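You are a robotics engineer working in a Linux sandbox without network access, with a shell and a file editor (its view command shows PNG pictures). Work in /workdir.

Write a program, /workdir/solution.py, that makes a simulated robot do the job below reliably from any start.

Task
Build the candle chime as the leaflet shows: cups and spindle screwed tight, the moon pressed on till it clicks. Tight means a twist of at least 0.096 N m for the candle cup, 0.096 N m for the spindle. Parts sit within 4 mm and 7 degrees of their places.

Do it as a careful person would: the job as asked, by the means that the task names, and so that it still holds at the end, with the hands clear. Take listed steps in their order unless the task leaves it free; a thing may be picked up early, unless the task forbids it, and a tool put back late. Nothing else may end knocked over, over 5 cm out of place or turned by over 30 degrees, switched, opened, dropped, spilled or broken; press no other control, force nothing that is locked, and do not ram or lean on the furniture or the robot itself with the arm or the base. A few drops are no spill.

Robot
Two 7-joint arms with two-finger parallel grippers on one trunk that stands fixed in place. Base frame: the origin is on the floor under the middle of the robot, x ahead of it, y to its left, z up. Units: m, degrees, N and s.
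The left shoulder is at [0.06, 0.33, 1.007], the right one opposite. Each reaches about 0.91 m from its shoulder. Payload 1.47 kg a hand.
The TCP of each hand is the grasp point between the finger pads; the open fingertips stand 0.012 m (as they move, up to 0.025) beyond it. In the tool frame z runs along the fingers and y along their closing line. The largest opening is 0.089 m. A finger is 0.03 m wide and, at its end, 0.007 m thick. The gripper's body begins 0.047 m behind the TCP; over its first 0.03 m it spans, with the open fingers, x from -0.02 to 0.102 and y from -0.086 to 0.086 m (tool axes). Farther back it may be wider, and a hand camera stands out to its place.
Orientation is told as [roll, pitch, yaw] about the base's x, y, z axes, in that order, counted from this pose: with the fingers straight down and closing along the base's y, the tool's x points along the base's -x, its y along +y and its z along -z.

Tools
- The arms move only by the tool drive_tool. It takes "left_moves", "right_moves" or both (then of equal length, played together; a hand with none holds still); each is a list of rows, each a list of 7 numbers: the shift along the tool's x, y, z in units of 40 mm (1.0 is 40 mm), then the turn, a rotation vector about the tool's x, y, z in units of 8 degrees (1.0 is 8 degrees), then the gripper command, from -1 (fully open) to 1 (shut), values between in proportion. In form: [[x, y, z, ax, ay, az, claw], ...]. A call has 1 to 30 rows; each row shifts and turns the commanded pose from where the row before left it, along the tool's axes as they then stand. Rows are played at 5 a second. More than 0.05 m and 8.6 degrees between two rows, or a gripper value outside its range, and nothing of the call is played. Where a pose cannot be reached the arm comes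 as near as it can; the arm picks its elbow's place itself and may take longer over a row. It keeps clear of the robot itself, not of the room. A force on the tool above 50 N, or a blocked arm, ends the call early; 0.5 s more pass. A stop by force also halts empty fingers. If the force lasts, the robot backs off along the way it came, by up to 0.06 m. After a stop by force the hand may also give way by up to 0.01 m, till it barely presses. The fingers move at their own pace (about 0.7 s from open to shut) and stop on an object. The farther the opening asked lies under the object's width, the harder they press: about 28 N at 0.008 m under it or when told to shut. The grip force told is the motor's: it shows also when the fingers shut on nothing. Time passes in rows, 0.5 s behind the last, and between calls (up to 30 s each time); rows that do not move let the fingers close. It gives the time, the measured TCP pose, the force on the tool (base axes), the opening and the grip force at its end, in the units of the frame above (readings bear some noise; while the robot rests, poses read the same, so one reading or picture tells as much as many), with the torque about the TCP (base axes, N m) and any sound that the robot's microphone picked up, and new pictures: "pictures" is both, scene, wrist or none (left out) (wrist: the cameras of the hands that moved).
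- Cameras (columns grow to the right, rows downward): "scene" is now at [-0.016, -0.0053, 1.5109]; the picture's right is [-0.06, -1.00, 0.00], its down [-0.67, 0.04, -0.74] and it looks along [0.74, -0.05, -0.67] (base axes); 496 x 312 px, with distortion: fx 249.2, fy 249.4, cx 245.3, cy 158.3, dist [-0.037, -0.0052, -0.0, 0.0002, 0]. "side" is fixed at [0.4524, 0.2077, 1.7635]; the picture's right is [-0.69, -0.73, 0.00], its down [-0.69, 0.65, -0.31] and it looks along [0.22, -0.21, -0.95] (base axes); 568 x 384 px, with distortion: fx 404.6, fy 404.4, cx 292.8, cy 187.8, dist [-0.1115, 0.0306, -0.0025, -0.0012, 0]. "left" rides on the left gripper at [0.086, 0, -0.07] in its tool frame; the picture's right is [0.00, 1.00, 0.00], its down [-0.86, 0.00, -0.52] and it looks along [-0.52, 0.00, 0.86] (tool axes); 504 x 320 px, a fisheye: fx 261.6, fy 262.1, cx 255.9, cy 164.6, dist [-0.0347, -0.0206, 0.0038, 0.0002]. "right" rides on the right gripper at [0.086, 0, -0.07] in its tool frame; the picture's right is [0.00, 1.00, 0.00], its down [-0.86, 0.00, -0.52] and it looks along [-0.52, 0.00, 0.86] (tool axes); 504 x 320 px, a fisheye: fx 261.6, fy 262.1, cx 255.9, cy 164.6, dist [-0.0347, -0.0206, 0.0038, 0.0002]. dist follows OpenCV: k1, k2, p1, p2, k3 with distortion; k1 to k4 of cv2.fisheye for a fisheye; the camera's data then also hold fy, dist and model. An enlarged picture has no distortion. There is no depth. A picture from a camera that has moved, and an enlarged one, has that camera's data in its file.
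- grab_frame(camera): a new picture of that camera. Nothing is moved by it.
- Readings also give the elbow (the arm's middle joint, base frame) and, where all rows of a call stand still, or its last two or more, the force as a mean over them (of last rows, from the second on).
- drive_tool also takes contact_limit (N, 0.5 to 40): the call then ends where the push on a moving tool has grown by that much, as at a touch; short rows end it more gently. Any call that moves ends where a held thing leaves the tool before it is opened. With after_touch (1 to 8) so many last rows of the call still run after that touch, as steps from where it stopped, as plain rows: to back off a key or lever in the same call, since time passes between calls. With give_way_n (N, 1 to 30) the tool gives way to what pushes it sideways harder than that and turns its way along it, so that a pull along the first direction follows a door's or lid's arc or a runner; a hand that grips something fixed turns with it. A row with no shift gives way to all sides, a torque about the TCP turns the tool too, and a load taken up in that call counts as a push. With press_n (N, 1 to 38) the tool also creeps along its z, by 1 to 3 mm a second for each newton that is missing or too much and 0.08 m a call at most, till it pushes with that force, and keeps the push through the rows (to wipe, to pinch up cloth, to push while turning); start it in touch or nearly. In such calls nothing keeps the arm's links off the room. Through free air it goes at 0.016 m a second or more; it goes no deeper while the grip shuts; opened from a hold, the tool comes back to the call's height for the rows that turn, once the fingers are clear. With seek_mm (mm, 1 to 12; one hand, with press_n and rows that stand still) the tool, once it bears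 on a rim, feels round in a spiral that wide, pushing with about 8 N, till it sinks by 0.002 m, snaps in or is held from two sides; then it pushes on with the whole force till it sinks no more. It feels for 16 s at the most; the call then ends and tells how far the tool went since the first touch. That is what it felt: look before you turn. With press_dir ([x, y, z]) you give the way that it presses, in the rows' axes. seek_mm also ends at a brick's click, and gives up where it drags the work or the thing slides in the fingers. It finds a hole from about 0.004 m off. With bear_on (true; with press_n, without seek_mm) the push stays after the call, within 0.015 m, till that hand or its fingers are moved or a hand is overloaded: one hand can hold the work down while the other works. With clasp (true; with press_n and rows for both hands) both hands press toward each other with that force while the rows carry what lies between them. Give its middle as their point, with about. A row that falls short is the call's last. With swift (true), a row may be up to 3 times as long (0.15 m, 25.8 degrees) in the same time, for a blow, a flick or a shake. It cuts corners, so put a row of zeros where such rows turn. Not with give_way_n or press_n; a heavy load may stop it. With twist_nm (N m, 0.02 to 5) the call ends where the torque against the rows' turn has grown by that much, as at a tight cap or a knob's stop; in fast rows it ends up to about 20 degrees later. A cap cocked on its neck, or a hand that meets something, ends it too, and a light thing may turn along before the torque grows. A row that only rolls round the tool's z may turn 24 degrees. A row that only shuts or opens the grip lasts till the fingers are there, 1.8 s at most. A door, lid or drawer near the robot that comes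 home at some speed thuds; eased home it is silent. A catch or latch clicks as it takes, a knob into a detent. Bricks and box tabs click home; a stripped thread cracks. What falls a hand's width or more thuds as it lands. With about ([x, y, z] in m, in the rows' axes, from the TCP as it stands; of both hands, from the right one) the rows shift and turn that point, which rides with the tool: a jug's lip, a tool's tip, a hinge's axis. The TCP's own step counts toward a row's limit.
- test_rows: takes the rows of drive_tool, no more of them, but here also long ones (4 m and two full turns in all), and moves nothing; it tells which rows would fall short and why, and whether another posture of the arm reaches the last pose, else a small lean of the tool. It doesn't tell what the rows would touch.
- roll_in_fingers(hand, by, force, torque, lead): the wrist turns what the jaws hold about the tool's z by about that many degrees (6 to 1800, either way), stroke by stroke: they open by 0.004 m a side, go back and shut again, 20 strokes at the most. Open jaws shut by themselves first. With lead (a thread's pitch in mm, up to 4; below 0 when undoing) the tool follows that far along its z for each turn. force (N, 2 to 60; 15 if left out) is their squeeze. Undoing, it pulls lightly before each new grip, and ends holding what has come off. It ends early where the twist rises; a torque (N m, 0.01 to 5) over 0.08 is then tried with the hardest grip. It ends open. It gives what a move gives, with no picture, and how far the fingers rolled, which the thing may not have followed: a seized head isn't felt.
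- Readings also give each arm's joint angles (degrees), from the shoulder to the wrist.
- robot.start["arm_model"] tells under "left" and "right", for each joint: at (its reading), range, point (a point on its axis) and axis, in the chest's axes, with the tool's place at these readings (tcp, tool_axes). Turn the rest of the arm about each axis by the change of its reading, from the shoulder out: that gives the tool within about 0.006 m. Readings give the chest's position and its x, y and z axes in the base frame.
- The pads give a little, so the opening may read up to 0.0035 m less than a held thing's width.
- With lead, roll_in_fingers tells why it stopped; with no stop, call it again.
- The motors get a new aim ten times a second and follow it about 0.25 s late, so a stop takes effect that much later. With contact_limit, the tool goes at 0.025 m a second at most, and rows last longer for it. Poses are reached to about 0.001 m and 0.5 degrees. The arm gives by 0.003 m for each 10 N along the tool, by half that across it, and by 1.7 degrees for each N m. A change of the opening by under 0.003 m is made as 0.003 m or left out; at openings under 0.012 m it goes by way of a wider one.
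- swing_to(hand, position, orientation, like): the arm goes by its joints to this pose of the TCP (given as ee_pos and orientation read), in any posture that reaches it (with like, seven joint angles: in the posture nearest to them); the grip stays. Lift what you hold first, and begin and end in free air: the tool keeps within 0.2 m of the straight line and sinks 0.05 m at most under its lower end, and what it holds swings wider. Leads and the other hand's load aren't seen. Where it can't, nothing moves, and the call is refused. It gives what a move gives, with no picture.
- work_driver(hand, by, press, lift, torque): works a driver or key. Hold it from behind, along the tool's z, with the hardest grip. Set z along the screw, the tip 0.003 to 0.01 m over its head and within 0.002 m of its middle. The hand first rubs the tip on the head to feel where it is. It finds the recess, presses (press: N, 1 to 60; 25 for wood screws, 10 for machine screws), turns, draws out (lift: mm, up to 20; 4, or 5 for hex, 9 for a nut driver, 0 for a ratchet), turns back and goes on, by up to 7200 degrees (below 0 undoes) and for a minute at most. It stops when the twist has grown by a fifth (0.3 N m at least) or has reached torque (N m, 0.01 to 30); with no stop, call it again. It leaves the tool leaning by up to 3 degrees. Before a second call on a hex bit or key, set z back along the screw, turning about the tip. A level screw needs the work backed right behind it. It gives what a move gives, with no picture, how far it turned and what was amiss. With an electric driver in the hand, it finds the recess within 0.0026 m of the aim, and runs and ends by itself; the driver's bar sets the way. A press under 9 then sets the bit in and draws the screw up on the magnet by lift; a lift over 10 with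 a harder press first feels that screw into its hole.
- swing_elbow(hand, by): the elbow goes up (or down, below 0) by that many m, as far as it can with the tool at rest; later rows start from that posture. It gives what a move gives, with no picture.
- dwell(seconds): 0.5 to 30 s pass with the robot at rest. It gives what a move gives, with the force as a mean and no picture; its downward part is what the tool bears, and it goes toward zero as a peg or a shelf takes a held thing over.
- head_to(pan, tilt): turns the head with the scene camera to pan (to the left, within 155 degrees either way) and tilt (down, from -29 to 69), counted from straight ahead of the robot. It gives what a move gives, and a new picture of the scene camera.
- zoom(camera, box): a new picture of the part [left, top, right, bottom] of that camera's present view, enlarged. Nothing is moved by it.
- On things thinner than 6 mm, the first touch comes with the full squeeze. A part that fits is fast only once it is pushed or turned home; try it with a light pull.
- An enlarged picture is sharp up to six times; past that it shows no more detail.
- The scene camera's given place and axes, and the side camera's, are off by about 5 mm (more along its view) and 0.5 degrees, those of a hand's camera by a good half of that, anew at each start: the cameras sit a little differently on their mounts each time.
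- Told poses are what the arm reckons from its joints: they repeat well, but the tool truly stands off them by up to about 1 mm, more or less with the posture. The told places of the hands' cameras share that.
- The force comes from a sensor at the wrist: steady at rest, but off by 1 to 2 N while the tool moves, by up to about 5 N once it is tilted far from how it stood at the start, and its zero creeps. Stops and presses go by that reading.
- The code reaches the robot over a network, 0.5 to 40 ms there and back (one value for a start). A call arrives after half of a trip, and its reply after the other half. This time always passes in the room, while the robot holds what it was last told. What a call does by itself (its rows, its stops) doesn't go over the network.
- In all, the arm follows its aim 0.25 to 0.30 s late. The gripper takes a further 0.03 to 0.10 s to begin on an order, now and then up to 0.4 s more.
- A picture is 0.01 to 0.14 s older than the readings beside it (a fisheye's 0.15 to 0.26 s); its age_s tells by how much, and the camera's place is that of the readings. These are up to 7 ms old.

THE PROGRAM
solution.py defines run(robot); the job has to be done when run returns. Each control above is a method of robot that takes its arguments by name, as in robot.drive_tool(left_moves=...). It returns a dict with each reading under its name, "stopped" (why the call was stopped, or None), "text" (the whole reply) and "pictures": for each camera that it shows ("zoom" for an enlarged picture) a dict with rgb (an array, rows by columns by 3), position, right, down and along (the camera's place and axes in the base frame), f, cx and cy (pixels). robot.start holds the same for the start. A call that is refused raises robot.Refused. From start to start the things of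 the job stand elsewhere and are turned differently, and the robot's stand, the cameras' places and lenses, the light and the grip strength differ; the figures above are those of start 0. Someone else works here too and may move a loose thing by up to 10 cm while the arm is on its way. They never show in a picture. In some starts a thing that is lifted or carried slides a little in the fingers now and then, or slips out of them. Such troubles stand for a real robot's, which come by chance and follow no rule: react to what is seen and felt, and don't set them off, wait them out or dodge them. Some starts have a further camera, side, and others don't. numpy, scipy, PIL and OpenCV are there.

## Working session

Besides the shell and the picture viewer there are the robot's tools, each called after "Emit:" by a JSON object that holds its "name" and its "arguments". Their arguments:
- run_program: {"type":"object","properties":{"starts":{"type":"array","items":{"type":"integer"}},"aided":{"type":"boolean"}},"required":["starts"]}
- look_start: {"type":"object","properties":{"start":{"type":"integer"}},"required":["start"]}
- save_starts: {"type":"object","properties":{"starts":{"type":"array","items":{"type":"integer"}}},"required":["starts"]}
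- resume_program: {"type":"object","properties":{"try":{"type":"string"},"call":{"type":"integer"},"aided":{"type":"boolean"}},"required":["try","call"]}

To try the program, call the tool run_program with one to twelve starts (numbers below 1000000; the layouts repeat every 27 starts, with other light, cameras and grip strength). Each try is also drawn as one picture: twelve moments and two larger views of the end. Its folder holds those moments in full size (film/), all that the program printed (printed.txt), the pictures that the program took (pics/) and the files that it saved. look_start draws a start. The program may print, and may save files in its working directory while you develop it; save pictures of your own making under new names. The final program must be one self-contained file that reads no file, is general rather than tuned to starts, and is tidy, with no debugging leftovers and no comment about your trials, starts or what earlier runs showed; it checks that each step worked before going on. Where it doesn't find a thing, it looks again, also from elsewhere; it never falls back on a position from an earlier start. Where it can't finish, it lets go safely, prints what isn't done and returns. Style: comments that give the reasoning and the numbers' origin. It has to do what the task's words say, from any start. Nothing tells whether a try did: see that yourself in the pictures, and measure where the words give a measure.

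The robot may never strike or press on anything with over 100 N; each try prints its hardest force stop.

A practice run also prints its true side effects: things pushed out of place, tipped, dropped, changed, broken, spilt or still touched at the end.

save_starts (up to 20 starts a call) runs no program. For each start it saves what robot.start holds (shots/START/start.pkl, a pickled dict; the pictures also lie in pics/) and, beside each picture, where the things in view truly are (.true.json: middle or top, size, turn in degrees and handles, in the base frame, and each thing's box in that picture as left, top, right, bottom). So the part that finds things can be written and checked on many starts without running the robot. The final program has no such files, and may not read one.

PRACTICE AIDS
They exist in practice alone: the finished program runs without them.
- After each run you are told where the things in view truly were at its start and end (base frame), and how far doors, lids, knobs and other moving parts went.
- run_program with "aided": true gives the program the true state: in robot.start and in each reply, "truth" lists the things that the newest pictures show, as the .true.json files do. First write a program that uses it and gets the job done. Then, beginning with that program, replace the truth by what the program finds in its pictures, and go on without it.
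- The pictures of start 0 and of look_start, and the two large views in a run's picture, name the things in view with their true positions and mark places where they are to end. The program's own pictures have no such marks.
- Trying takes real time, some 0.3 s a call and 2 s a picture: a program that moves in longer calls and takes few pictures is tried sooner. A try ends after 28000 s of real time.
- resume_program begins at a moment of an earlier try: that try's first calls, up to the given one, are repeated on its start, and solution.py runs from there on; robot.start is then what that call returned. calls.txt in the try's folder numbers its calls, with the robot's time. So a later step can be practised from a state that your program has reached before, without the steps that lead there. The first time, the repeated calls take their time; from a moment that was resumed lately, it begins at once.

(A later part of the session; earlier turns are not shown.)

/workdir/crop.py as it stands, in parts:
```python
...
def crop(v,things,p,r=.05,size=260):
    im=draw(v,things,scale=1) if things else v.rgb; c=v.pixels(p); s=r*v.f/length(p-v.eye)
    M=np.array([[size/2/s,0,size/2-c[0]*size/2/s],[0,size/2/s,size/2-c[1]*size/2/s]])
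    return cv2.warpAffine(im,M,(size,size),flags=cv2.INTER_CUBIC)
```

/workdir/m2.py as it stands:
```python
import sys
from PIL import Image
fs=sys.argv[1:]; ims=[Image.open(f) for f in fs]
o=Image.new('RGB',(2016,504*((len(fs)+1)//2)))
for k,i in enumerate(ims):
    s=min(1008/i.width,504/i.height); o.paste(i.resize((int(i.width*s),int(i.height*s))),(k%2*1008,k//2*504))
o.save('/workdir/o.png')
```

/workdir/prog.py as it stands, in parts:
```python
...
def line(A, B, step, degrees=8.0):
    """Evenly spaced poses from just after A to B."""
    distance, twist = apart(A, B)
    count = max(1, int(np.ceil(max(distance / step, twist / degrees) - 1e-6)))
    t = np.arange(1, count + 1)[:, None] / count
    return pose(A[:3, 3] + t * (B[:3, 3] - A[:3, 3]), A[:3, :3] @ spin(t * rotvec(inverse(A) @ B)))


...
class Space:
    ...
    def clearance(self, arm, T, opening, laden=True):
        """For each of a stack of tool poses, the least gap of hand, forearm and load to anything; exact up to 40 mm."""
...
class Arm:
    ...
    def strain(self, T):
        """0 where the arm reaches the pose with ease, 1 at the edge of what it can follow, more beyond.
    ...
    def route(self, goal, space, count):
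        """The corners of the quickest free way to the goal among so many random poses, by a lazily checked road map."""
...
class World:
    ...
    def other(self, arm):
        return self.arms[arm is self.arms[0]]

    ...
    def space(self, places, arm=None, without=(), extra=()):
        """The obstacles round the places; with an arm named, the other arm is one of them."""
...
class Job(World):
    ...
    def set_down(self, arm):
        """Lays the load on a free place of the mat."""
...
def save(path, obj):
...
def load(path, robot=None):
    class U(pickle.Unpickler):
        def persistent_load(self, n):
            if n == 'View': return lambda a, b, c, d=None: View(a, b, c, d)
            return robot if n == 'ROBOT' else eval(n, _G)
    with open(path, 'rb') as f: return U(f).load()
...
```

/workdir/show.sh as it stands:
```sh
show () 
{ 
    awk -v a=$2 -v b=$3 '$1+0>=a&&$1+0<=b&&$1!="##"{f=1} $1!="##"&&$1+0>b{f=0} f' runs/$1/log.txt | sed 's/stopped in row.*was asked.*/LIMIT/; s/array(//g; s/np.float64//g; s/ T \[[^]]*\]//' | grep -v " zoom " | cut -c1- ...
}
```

View /workdir/runs/031_start38/v1457_measure.jpg

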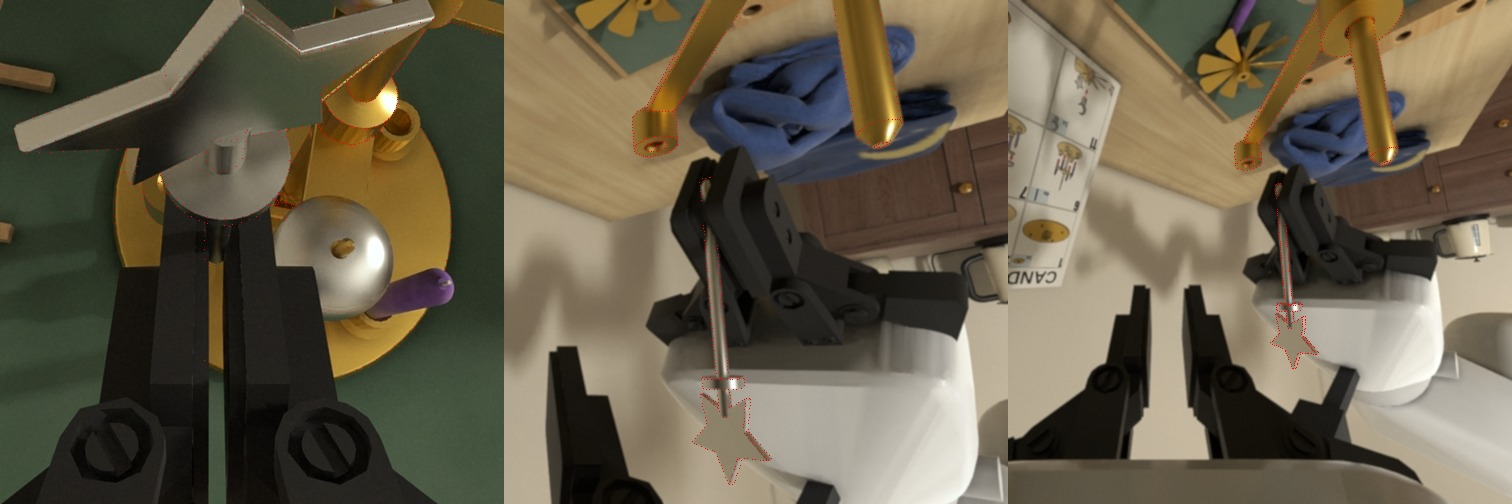

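```bash
cd /workdir; cat > u1.py <<'EOF'
import sys
from prog import *
import prog
job, views, things = load('runs/031_start38/m1457.pk')
prog.JOB = job
arm = job.arms[0]; other = job.arms[1]
other.aim = other.home
class Stop(Exception): pass
def travel(self, a, goal, rest=0):
    sp = job.space([arm.aim[:3,3], goal[:3,3]], arm)
    print('goal', goal[:3,3].round(3), goal[:3,2].round(2), 'clear', sp.clearance(arm, goal[None], arm.width)*1e3, sp.clearance(arm, goal[None], arm.width, laden=False)*1e3, 'strain', arm.strain(goal[None]))
    c = arm.route(goal, sp, 60)
    if c is not None:
        P = np.array([T for a, b in itertools.pairwise([arm.aim,*c]) for T in line(a,b,0.005,2)])
        print('  corners', c[:,:3,3].round(3).tolist(), 'least', sp.clearance(arm,P,arm.width).min()*1e3)
    else: print('  none')
    raise Stop
Job.travel = travel; Job.go_home = lambda s,a: None
_s = prog.search
def srch(*a, **k):
    r = _s(*a, **k); print('search', r[0].round(3), round(r[1],1)); return r
prog.search = srch
for i in range(8):
    try: job.set_down(arm)
    except Stop: pass
EOF
python3 u1.py
```

```text
search [   0.08    0.11    0.   -103.57    0.04] 57.6
goal [0.81 0.07 0.76] [ 0.6  -0.41  0.68] clear [-236.22] [-236.22] strain [2.26]
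  corners [[0.815, 0.066, 0.764]] least -236.21876277370458
search [  -0.05   -0.14    0.   -108.07    0.66] 56.7
goal [ 0.69 -0.18  0.76] [ 0.57 -0.46  0.68] clear [-227.41] [-227.41] strain [2.26]
  corners [[0.721, -0.042, 0.963], [0.686, -0.178, 0.764]] least -227.4081250245973
search [  0.1    0.11   0.   -83.05   0.54] 58.2
goal [0.83 0.08 0.76] [ 0.71 -0.17  0.68] clear [-236.41] [-236.41] strain [2.27]
  corners [[0.826, 0.077, 0.764]] least -236.4081250245973
search [  -0.04   -0.13    0.   -107.31    0.4 ] 56.7
goal [ 0.69 -0.18  0.76] [ 0.58 -0.45  0.68] clear [-227.41] [-227.41] strain [2.26]
  corners [[0.728, -0.026, 1.004], [0.688, -0.176, 0.764]] least -227.4081250245973
search [  -0.07   -0.16    0.   -107.02    0.43] 56.8
goal [ 0.66 -0.2   0.76] [ 0.58 -0.45  0.68] clear [-227.22] [-227.22] strain [2.26]
  corners [[0.614, -0.207, 0.992], [0.664, -0.204, 0.764]] least -227.2202487179694
search [  -0.04   -0.13    0.   -103.35    0.14] 56.8
goal [ 0.69 -0.17  0.76] [ 0.61 -0.41  0.68] clear [-227.41] [-227.41] strain [2.26]
  corners [[0.664, -0.105, 0.944], [0.693, -0.169, 0.764]] least -227.4081250245973
search [  -0.04   -0.12    0.   -100.58    0.61] 56.9
goal [ 0.7  -0.16  0.76] [ 0.63 -0.38  0.68] clear [-227.36] [-227.36] strain [2.26]
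  corners [[0.728, -0.026, 1.004], [0.697, -0.163, 0.774], [0.697, -0.163, 0.764]] least -227.35972696131245
search [  -0.05   -0.15    0.   -104.67    0.96] 56.8
goal [ 0.68 -0.19  0.76] [ 0.6  -0.42  0.68] clear [-227.41] [-227.41] strain [2.26]
  corners [[0.689, -0.078, 0.9], [0.679, -0.187, 0.764]] least -227.4081250245973
```

```bash
cd /workdir; . ./show.sh; grep -c "no way" runs/02[5-9]*/log.txt runs/03*/log.txt; show 031_start37 525 670 250 | grep -v "^[0-9]* t .* [lr] [0-9]*  p"; ls runs/031_start37 | grep '^v0[56]'
```

```text
runs/025_start12/log.txt:1
runs/025_start13/log.txt:2
runs/025_start3/log.txt:1
runs/025_start4/log.txt:2
runs/026_start3/log.txt:0
runs/027_start27/log.txt:3
runs/027_start28/log.txt:0
runs/027_start29/log.txt:1
runs/027_start32/log.txt:1
runs/028_start0/log.txt:0
runs/029_start0/log.txt:0
runs/030_start33/log.txt:1
runs/030_start34/log.txt:4
runs/030_start35/log.txt:1
runs/030_start36/log.txt:2
runs/031_start37/log.txt:5
runs/031_start38/log.txt:168
runs/031_start54/log.txt:0
runs/031_start62/log.txt:21
## TROUBLE DROP spindle at [ 680. -301.  935.] tilt 37
## measure   {'base': (0.78, 786), 'colu': (0.71, 495), 'bell': (0.77, 1116)} base [689.75 -41.98 749.64] -0.3 ('lean', [-0.1,  0.4])) obs [[ 0.2,  0.6, -0.8])]
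## check spindle None evidence 0 [0. 0. 0.] [0. 0. 0.]
## recognise spindle -4 [ 0.   -0.09  1.  ] 18 [-0.98 -0.18 -0.06]
## refind spindle 0.4 [ 648.14 -328.24  808.09] tilt 5.0 yaw 0
## plan spindle right w 9.7 cost 0.2 lean 26 head [-109.   55.] centre [ 0.   0.  41.3] op 23
## refind spindle 0.41 [ 647.55 -328.65  808.41] tilt 6.1 yaw 0
557 t 1190.9 r 12 {'contact_limit': 5} p [0.653, -0.3145, 0.7997] F [0.1, -0.7, 0.2] w 0.0228 j [30, 48, -30, 82, 5, 65, 112]  
## TROUBLE the fingers shut to 0 mm instead of 10
## measure   {'base': (0.83, 603), 'colu': (0.71, 230), 'bell': (0.73, 620)} base [690.63 -39.59 749.33] -1.1 ('lean', [-0.1,  0.1])) obs [[ 0.4,  0.1, -1. ])]
## check spindle None evidence 0 [0. 0. 0.] [0. 0. 0.]
## recognise spindle 7 [-0.02 -0.13  0.99] 10 [ 0.31  0.94 -0.13]
## refind spindle 0.45 [ 642.94 -336.12  808.38] tilt 7.6 yaw 0
## plan spindle right w 9.7 cost 0.8 lean 14 head [-126.    9.] centre [ 0.   0.  63.7] op 22
## refind spindle 0.35 [ 641.04 -334.72  810.22] tilt 9.0 yaw 0
## plan spindle right w 9.7 cost 0.6 lean 19 head [78.  3.] centre [ 0.   0.  64.7] op 22
## refind spindle 0.33 [ 641.62 -335.16  809.59] tilt 9.6 yaw 0
590 t 1258.7 r 12 {'contact_limit': 5} p [0.6427, -0.3327, 0.8308] F [-0.1, 1.2, 0.7] w 0.0228 j [20, 37, -37, 98, 56, 66, -121]  
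## TROUBLE the fingers shut to 0 mm instead of 10
594 swing_elbow {'hand': 'right', 'by': 0.016800768071960404} 1266.5 [36, 16, -50, 90, 12, 80, -16] [0.589, -0.3956, 1.0467] 
## measure   {'base': (0.79, 402), 'colu': (0.67, 231), 'bell': (0.77, 782)} base [690.99 -39.63 749.3 ] -1.1 ('lean', [-0.2,  0. ])) obs [[ 1. ,  1. , -0.4])]
## check spindle None evidence 0 [0. 0. 0.] [0. 0. 0.]
615 swing_elbow {'hand': 'right', 'by': 0.017413965822842048} 1301.4 [0, 39, -26, 77, 48, 82, -79] [0.6756, -0.3979, 0.9179] 
## recognise spindle -58 [-0.06 -0.09  0.99] 15 [-0.96 -0.22 -0.15]
## refind spindle 0.26 [ 645.22 -329.9   805.77] tilt 6.0 yaw 0
## TROUBLE the spindle is no longer where it was seen
## measure   {'base': (0.84, 662), 'colu': (0.63, 280), 'bell': (0.78, 911)} base [690.97 -40.96 749.65] -1.0 ('lean', [-0.1,  0.4])) obs [[ 0.6, -1.2, -1. ])]
## check spindle None evidence 0 [0. 0. 0.] [0. 0. 0.]
640 swing_elbow {'hand': 'right', 'by': 0.022663522340848674} 1344.0 [26, 32, -21, 97, 13, 56, 52] [0.6321, -0.2524, 0.8337] 
## recognise spindle 33 [-0.84 -0.54 -0.  ] 34 [-0.84 -0.54 -0.01]
## refind spindle 0.61 [ 604.9  -351.52  762.58] tilt 85.1 yaw -56
## plan spindle
## plan spindle
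## plan spindle
## plan spindle
## plan spindle
## nudge right 6.6 [ 583.74 -267.51  784.42] [ 592.67 -296.15  784.42] [-0.14 -0.23 -0.96]
646 swing_elbow {'hand': 'right', 'by': 0.015575890355057576} 1381.2 [32, 31, -23, 99, 0, 63, 131] [0.5912, -0.2552, 0.8377] 
648 t 1385.2 r 12 {'contact_limit': 5} p [0.5836, -0.2666, 0.7843] F [0.1, -0.5, 0.2] w 0.0 j [31, 34, -22, 103, 1, 55, 131]  
649 t 1387.7 r 15 {'contact_limit': 2} p [0.5837, -0.2667, 0.7763] F [-0.4, -0.4, 0.4] w 0.0 j [30, 35, -22, 103, 2, 54, 130] LIMIT
651 t 1390.7 r 8 {'contact_limit': 6} p [0.5926, -0.2959, 0.7776] F [0.1, -0.3, 0.2] w 0.0 j [28, 36, -23, 103, 1, 53, 128]  
## recognise spindle -21 [-0.82 -0.57 -0.01] 26 [-0.69 -0.7  -0.18]
## refind spindle 0.53 [ 609.17 -362.15  749.12] tilt 102.0 yaw -44
## plan spindle
## plan spindle
## plan spindle
## plan spindle
## plan spindle
## nudge right 20.7 [ 561.02 -275.66  785.14] [ 572.84 -303.23  785.14] [ 0.65 -0.45 -0.61]
## TROUBLE no hand can get at the spindle
## ======== fit candle t 1424.1 wall 2208
v0501_measure.jpg
v0505_measure.jpg
v0513_check.jpg
v0513_measure.jpg
v0515_refind.jpg
v0522_refind.jpg
v0549_check.jpg
v0549_measure.jpg
v0551_refind.jpg
v0555_refind.jpg
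v0578_check.jpg
v0578_measure.jpg
v0580_refind.jpg
v0584_refind.jpg
v0588_refind.jpg
v0613_check.jpg
v0613_measure.jpg
v0618_refind.jpg
v0638_check.jpg
v0638_measure.jpg
v0643_refind.jpg
v0669_refind.jpg
v0686_refind.jpg
```

```bash
cd /workdir; python3 m2.py runs/031_start37/v0551_refind.jpg runs/031_start37/v0580_refind.jpg runs/031_start37/v0643_refind.jpg runs/031_start37/v0669_refind.jpg; for r in runs/025*/log.txt runs/027*/log.txt runs/030*/log.txt; do echo $r; grep -B1 "no way" $r | cut -c1-200; done | head -80
```

```text
runs/025_start12/log.txt
494 t 1193.8 r 9  p [0.748, -0.1854, 0.8801] F [1.1, -0.1, 1.9] T [-0.23, 0.2, 0.11] w 0.0394 j [6, 49, -14, 74, 74, 72, -2]  
## no way left 60 None
runs/025_start13/log.txt
306 t 762.4 l 6  p [0.6553, 0.112, 0.8674] F [-0.1, 0.0, -2.1] T [-0.02, 0.02, 0.0] w 0.0148 j [53, 32, -31, 103, -15, 34, 70]  
## no way right 60 None
--
881 t 2029.2 l 10  p [0.6141, 0.1773, 0.9025] F [-0.94, -1.67, 4.38] T [0.58, -0.14, 0.05] w 0.0281 j [-6, 57, -6, 76, 78, 113, 130]  
## no way left 60 None
runs/025_start3/log.txt
296 t 679.8 l 6  p [0.6589, 0.209, 0.866] F [-0.1, 0.1, -3.0] T [-0.01, -0.01, -0.02] w 0.0149 j [-3, 31, 24, 96, -34, 55, 90]  
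## no way right 60 None
runs/025_start4/log.txt
## ======== fit bell bar t 749.8 wall 1016
## no way right 60 None
## no way right 120 None
runs/027_start27/log.txt
110 t 242.5 l 13  p [0.5867, 0.3936, 1.0464] F [0.2, -0.2, -0.6] T [0.03, 0.03, 0.0] w 0.0344 j [-26, 11, 22, 91, -4, 79, -4]  
## no way left 60 None
--
## plan cup right w 21 cost 1.9 lean 16 head [ 70. -31.] centre [ 0.  0. 25.] op 34
## no way left 60 None
--
704 t 1459.4 r 3  p [0.7342, -0.1026, 0.8729] F [-0.89, 0.44, 0.65] T [-0.11, -0.05, -0.14] w 0.012 j [-10, 61, 19, 66, 64, 72, -122]  
## no way right 60 None
runs/027_start28/log.txt
runs/027_start29/log.txt
582 t 1326.2 l 17  p [0.5926, 0.0199, 1.0259] F [0.2, 0.9, -1.7] T [-0.24, -0.02, -0.03] w 0.0272 j [15, 10, 3, 111, 72, 49, 91]  
## no way left 60 None
runs/027_start32/log.txt
506 t 1164.1 l 11  p [0.7937, 0.0447, 0.9229] F [1.2, 1.1, 0.2] T [-0.1, 0.09, -0.16] w 0.0228 j [12, 48, 6, 70, 57, 36, 42]  
## no way right 60 None
runs/030_start33/log.txt
534 t 1241.0 r 9  p [0.7577, -0.1815, 0.842] F [0.1, -0.2, -1.9] T [0.24, -0.04, 0.01] w 0.04 j [12, 50, -16, 74, 66, 61, -10]  
## no way left 60 None
runs/030_start34/log.txt
574 t 1317.2 r 12  p [0.7707, -0.1246, 0.9141] F [-0.6, 0.9, 1.0] T [-0.17, 0.01, -0.12] w 0.0396 j [-11, 52, 22, 72, 60, 55, 34]  
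## no way left 60 None
--
688 t 1532.6 r 14  p [0.582, 0.0129, 0.9708] F [-0.3, 0.0, 0.6] T [-0.04, -0.02, -0.04] w 0.0396 j [13, 16, 19, 106, 12, 37, 128]  
## no way left 60 None
## no way left 120 None
--
884 t 1881.3 l 3  p [0.7686, 0.2297, 0.8433] F [1.82, -0.07, 0.49] T [-0.02, 0.26, 0.1] w 0.0295 j [-154, -46, 163, 80, -22, 39, 73]  
## no way left 60 None
runs/030_start35/log.txt
600 t 1261.9 r 6  p [0.6356, 0.1712, 0.8481] F [1.3, -0.6, 0.2] T [0.0, 0.13, 0.15] w 0.0125 j [18, 52, 24, 79, 64, 29, -108]  
## no way left 60 None
runs/030_start36/log.txt
## ======== fit bell t 1392.2 wall 1970
## no way right 60 None
## no way right 120 None
```

View /workdir/o.png

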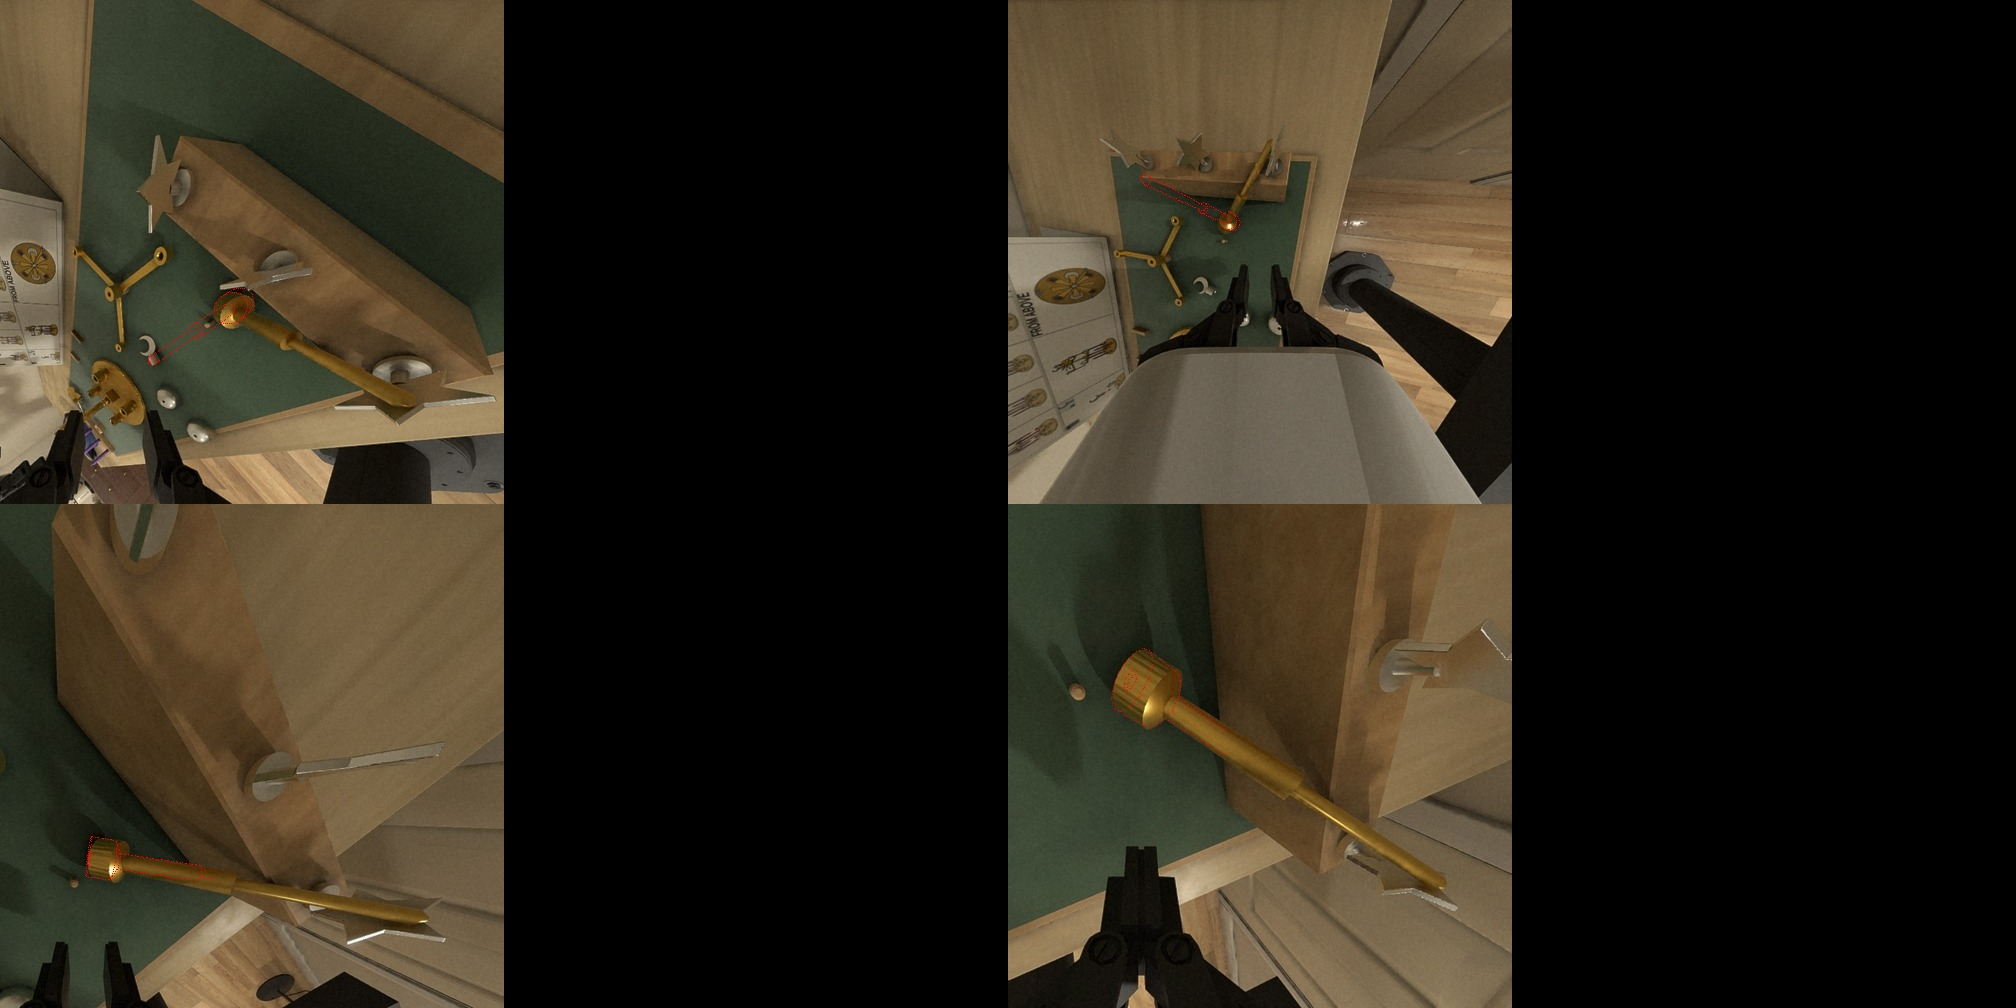

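```bash
cd /workdir; . ./show.sh; show 031_start38 900 1045 200 | grep "^##"; echo; cat runs/031_start54/printed.txt | cut -c1-160;  ls runs/031_start54 | grep -E '^v(0[789]|1[3-6]).*refind'
```

```text
## TROUBLE DROP candle at [741. 254. 856.] tilt 27
## measure   {'base': (0.79, 701), 'cup': (0.68, 700)} base [692.05 -40.07 749.  ] -0.9 obs [[ 0.5, -0. ,  0.6])]
## check candle None evidence 0 [0. 0. 0.] [0. 0. 0.]
## recognise candle 4 [-0.43  0.9   0.04] 20 [ 0.36 -0.93  0.01]
## refind candle 0.49 [651.79 480.27 749.22] tilt 88.1 yaw -157
## plan candle
## plan candle
## plan candle
## nudge left 4.8 [591.2  431.87 776.26] [616.31 448.3  776.26] [ 0.07  0.41 -0.91]
## recognise candle -60 [ 0.58 -0.81  0.07] -26 [ 0.57 -0.82  0.06]
## refind candle 0.18 [673.26 454.89 754.31] tilt 86.0 yaw 36
## TROUBLE the candle is no longer where it was seen
## measure   {'base': (0.8, 793), 'cup': (0.59, 740)} base [692.26 -40.35 748.66] -0.9 obs [[ 0.2, -0.5,  1. ])]
## check candle None evidence 0 [0. 0. 0.] [0. 0. 0.]
## recognise candle 3 [-0.53  0.82 -0.19] 24 [ 0.67 -0.75  0.  ]
## refind candle 0.48 [636.76 483.12 726.24] tilt 102.5 yaw -148
## plan candle
## plan candle
## plan candle
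## nudge left 4.7 [570.05 462.06 772.54] [598.46 471.68 772.54] [ 0.01 -0.06 -1.  ]
## plan candle left w 12.3 cost 0.0 lean 16 head [ 40. -12.] centre [ 0.  0. 76.] op 28
## refind candle 0.23 [690.46 291.84 797.9 ] tilt 2.2 yaw 0
## TROUBLE the candle is no longer where it was seen
## measure   {'base': (0.81, 917), 'cup': (0.63, 813)} base [691.75 -40.49 749.31] -0.7 obs [[-0. , -1. ,  0.6])]
## check candle None evidence 0 [0. 0. 0.] [0. 0. 0.]
## plan candle left w 12.3 cost 0.1 lean 17 head [-54.  -7.] centre [ 0.   0.  67.4] op 28
## refind candle 0.35 [691.01 283.24 797.24] tilt 9.3 yaw 0
## plan candle left w 12.3 cost 0.1 lean 17 head [-32.  -6.] centre [ 0.   0.  62.1] op 28
## refind candle 0.2 [693.   283.64 798.4 ] tilt 11.9 yaw 1
## TROUBLE the candle is no longer where it was seen
## measure   {'base': (0.79, 706), 'cup': (0.67, 636)} base [692.53 -40.16 749.2 ] -0.8 obs [[ 1.3, -0.3,  0.2])]
## check candle None evidence 0 [0. 0. 0.] [0. 0. 0.]
## recognise candle -23 [-0.43  0.88 -0.18] -10 [-0.28  0.96 -0.09]
## refind candle 0.32 [648.92 482.21 729.92] tilt 102.3 yaw -154
## plan candle
## plan candle
## plan candle
## nudge left 11.0 [607.54 420.5  774.26] [625.19 444.76 774.26] [-0.    0.2  -0.98]
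## TROUBLE no hand can get at the candle
## ======== fit bell t 2328.2 wall 3567

call 285 trouble: DROP cup at [651. 122. 888.] tilt 32
call 412 trouble: DROP column at [684. 156. 878.] tilt 30
call 479 trouble: DROP bell bar at [ 791. -210.  813.] tilt 32
call 541 trouble: the spindle has left the fingers
call 688 trouble: DROP candle at [625. 212. 871.] tilt 31
call 745 trouble: the candle is no longer where it was seen
call 762 trouble: the candle is no longer where it was seen
call 801 trouble: the candle is no longer where it was seen
call 864 trouble: the candle is no longer where it was seen
call 880 trouble: the candle is no longer where it was seen
FAILED fit candle
call 897 trouble: the candle is no longer where it was seen
call 913 trouble: the candle is no longer where it was seen
call 929 trouble: the candle is no longer where it was seen
call 945 trouble: the candle is no longer where it was seen
call 961 trouble: the candle is no longer where it was seen
FAILED fit candle
call 1020 trouble: DROP bell at [ 627. -163.  876.] tilt 87
call 1101 trouble: DROP bell at [679. 161. 857.] tilt 25
call 1163 trouble: DROP star carrier at [ 775. -280.  852.] tilt 29
call 1220 trouble: DROP striker at [ 652. -276.  853.] tilt 42
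call 1282 trouble: DROP striker at [ 631. -316.  851.] tilt 49
call 1318 trouble: the fingers are stopped on their way to the striker
call 1428 trouble: the striker does not go into its seat
call 1463 trouble: the fingers shut to 0 mm instead of 4
call 1586 trouble: the fingers shut to 8 mm instead of 4
call 1612 trouble: the fingers shut to 6 mm instead of 4
call 1634 trouble: the fingers are stopped on their way to the striker
call 1661 trouble: the striker has left the fingers
call 1686 trouble: the fingers are stopped on their way to the striker
FAILED fit striker
call 1764 trouble: no hand can turn the striker
call 1786 trouble: no hand can turn the striker
call 1808 trouble: no hand can turn the striker
call 1830 trouble: no hand can turn the striker
call 1852 trouble: no hand can turn the striker
FAILED align striker
call 1876 trouble: DROP vane wheel at [760. 161. 827.] tilt 19
call 1962 trouble: DROP moon at [ 615. -186.  805.] tilt 27
call 2063 trouble: no hand can turn the striker
call 2085 trouble: no hand can turn the striker
call 2107 trouble: no hand can turn the striker
call 2129 trouble: no hand can turn the striker
call 2151 trouble: no hand can turn the striker
FAILED align striker
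built 16 t 5500.5 calls 2187 wall 8969
v0712_refind.jpg
v0716_refind.jpg
v0745_refind.jpg
v0762_refind.jpg
v0778_refind.jpg
v0801_refind.jpg
v0818_refind.jpg
v0841_refind.jpg
v0864_refind.jpg
v0880_refind.jpg
v0897_refind.jpg
v0913_refind.jpg
v0929_refind.jpg
v0945_refind.jpg
v0961_refind.jpg
v0977_refind.jpg
v0980_refind.jpg
v1306_refind.jpg
v1309_refind.jpg
v1313_refind.jpg
v1316_refind.jpg
v1340_refind.jpg
v1344_refind.jpg
v1453_refind.jpg
v1457_refind.jpg
v1460_refind.jpg
v1485_refind.jpg
v1487_refind.jpg
v1511_refind.jpg
v1514_refind.jpg
v1517_refind.jpg
v1553_refind.jpg
v1577_refind.jpg
v1580_refind.jpg
v1583_refind.jpg
v1603_refind.jpg
v1606_refind.jpg
v1609_refind.jpg
v1629_refind.jpg
v1632_refind.jpg
v1651_refind.jpg
v1654_refind.jpg
v1657_refind.jpg
v1678_refind.jpg
v1681_refind.jpg
v1684_refind.jpg
```

```bash
cd /workdir; cat m2.py; ls runs/031_start38 | grep -E '^v(09|10).*refind'; python3 m2.py runs/031_start54/v0712_refind.jpg runs/031_start54/v0745_refind.jpg runs/031_start54/v0897_refind.jpg runs/031_start54/v0818_refind.jpg runs/031_start38/v09{23,48,69,95}_refind.jpg; . ./show.sh; show 031_start54 690 900 200 | grep "^##"
```

```text
import sys
from PIL import Image
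fs=sys.argv[1:]; ims=[Image.open(f) for f in fs]
o=Image.new('RGB',(2016,504*((len(fs)+1)//2)))
for k,i in enumerate(ims):
    s=min(1008/i.width,504/i.height); o.paste(i.resize((int(i.width*s),int(i.height*s))),(k%2*1008,k//2*504))
o.save('/workdir/o.png')
v0924_refind.jpg
v0948_refind.jpg
v0970_refind.jpg
v0995_refind.jpg
v1018_refind.jpg
v1021_refind.jpg
v1043_refind.jpg
v1060_refind.jpg
v1063_refind.jpg
v1083_refind.jpg
v1086_refind.jpg
## measure   {'base': (0.79, 844), 'cup': (0.7, 901)} base [690.6  -43.99 749.89] 0.7 obs [[-1.4, -1.3,  0.8])]
## check candle None evidence 0 [0. 0. 0.] [0. 0. 0.]
## recognise candle -38 [ 0.93 -0.37 -0.  ] 1 [-0.82  0.57 -0.02]
## refind candle 0.3 [740.02 422.43 743.49] tilt 89.9 yaw 69
## plan candle
## plan candle
## plan candle
## plan candle left w 12.3 cost 1.3 lean 59 head [ 38. -83.] centre [ 0.   0.  58.9] op 22
## refind candle 0.73 [636.83 290.4  802.79] tilt 0.9 yaw 0
## measure   {'base': (0.87, 761), 'cup': (0.7, 682), 'cand': (0.65, 670)} base [690.15 -45.27 749.74] 0.4 ('held', [-0.6, -0. , -0. ,  0.2, -0.4,  0.2]), -0.0) obs [[ 1. ,  0.1, -0.6])]
## measure   {'base': (0.85, 658), 'cup': (0.69, 605), 'cand': (0.66, 675)} base [690.22 -44.97 749.66] 0.4 ('held', [-1.1, -0. ,  0.5,  0.3, -0.6,  0.2]), -0.0) obs [[ 1.5,  0.3, -0.5])]
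## seated 0.1 1.1
## measure   {'base': (0.83, 755), 'cup': (0.58, 852)} base [690.15 -45.04 749.34] 0.4 obs [[ 0.8, -0.3,  0. ])]
## check candle 0.76 evidence 168 [-0.01  0.76  0.13] [ 0.48 -0.41 -0.  ]
## ======== fit candle t 1642.9 wall 2485
## recognise candle -92 [ 0.92 -0.39  0.02] -20 [0.01 0.02 1.  ]
## refind candle 0.03 [739.52 421.89 748.36] tilt 86.4 yaw 67
## TROUBLE the candle is no longer where it was seen
## recognise candle -63 [ 0.48 -0.88  0.09] -14 [-0.67  0.75 -0.  ]
## refind candle 0.23 [649.5  467.88 754.27] tilt 81.7 yaw 28
## TROUBLE the candle is no longer where it was seen
## recognise candle -14 [-0.9   0.43  0.04] -15 [-0.97  0.22  0.05]
## refind candle 0.37 [735.87 434.98 752.84] tilt 86.0 yaw -114
## plan candle
## plan candle
## plan candle
## plan candle
## plan candle left w 12.3 cost 0.0 lean 0 head [-0. -0.] centre [ 0.   0.  49.7] op 28
## plan candle
## plan candle
## plan candle
## plan candle left w 12.3 cost 0.0 lean 4 head [-1. -1.] centre [ 0.  0. 51.] op 28
## plan candle
## plan candle
## nudge left 7.1 [727.   363.44 773.43] [730.22 393.27 773.43] [ 0.06  0.08 -0.99]
## recognise candle -72 [-0.7   0.72  0.01] -8 [-0.57  0.81 -0.09]
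## refind candle 0.11 [644.85 463.47 742.91] tilt 89.5 yaw -136
## TROUBLE the candle is no longer where it was seen
## recognise candle -23 [-0.98  0.2   0.03] -18 [ 0.93 -0.36  0.05]
## refind candle 0.32 [719.25 418.49 747.1 ] tilt 87.6 yaw -101
## plan candle
## plan candle
## plan candle
## plan candle
## plan candle left w 12.3 cost 0.0 lean 0 head [0. 0.] centre [ 0.   0.  55.1] op 28
## plan candle
## plan candle
## plan candle
## plan candle left w 12.3 cost 0.0 lean 3 head [0. 0.] centre [ 0.   0.  45.5] op 27
## plan candle
## plan candle
## nudge left 6.1 [681.42 363.71 774.54] [697.51 389.03 774.54] [ 0.   -0.19 -0.98]
## recognise candle -20 [ 0.97 -0.24  0.07] 9 [-0.89  0.45 -0.  ]
## refind candle 0.39 [745.08 419.74 751.6 ] tilt 83.1 yaw 73
## plan candle
## plan candle
## plan candle
## plan candle
## plan candle left w 12.3 cost 0.0 lean -0 head [0. 0.] centre [ 0.  0. 50.] op 27
## plan candle
## plan candle
## plan candle
## plan candle left w 12.3 cost 0.0 lean 4 head [-0. -0.] centre [ 0.   0.  54.6] op 28
## plan candle
## plan candle
## nudge left 7.0 [697.48 367.69 772.03] [718.13 390.47 772.03] [ 0.01 -0.   -1.  ]
## recognise candle -65 [ 0.48 -0.87  0.11] -15 [-0.58  0.82 -0.  ]
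## refind candle 0.17 [654.48 457.85 755.02] tilt 84.7 yaw 29
## TROUBLE the candle is no longer where it was seen
## recognise candle -86 [ 0.05 -1.    0.01] -57 [ 0.27 -0.96 -0.03]
## refind candle 0.11 [808.45 483.66 747.23] tilt 89.3 yaw 3
## TROUBLE the candle is no longer where it was seen
## ======== fit candle t 2008.6 wall 3552
## recognise candle -36 [ 0.44 -0.9   0.07] -1 [-0.57  0.82 -0.01]
## refind candle 0.21 [656.39 466.6  747.92] tilt 87.1 yaw 27
## TROUBLE the candle is no longer where it was seenTraceback (most recent call last):
  File "/workdir/m2.py", line 3, in <module>
    fs=sys.argv[1:]; ims=[Image.open(f) for f in fs]
                          ~~~~~~~~~~^^^
    fp = builtins.open(filename, "rb")
FileNotFoundError: [Errno 2] No such file or directory: 'runs/031_start38/v0923_refind.jpg'
```

```bash
cd /workdir; python3 - <<'EOF'
from PIL import Image
fs=['runs/031_start54/v0712_refind.jpg','runs/031_start54/v0762_refind.jpg','runs/031_start54/v0897_refind.jpg','runs/031_start38/v0924_refind.jpg','runs/031_start38/v0995_refind.jpg','runs/031_start38/v1021_refind.jpg']
o=Image.new('RGB',(1512,1008))
for k,f in enumerate(fs):
    i=Image.open(f).crop((0,0,504,504)); o.paste(i,(k%3*504,k//3*504))
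o.save('o.png')
EOF
ls runs/031_start54/pics | awk -F_ '$1>=690 && $1<=712' | head -30
```

```text
708_zoom.json
708_zoom.png
709_zoom.json
709_zoom.png
```

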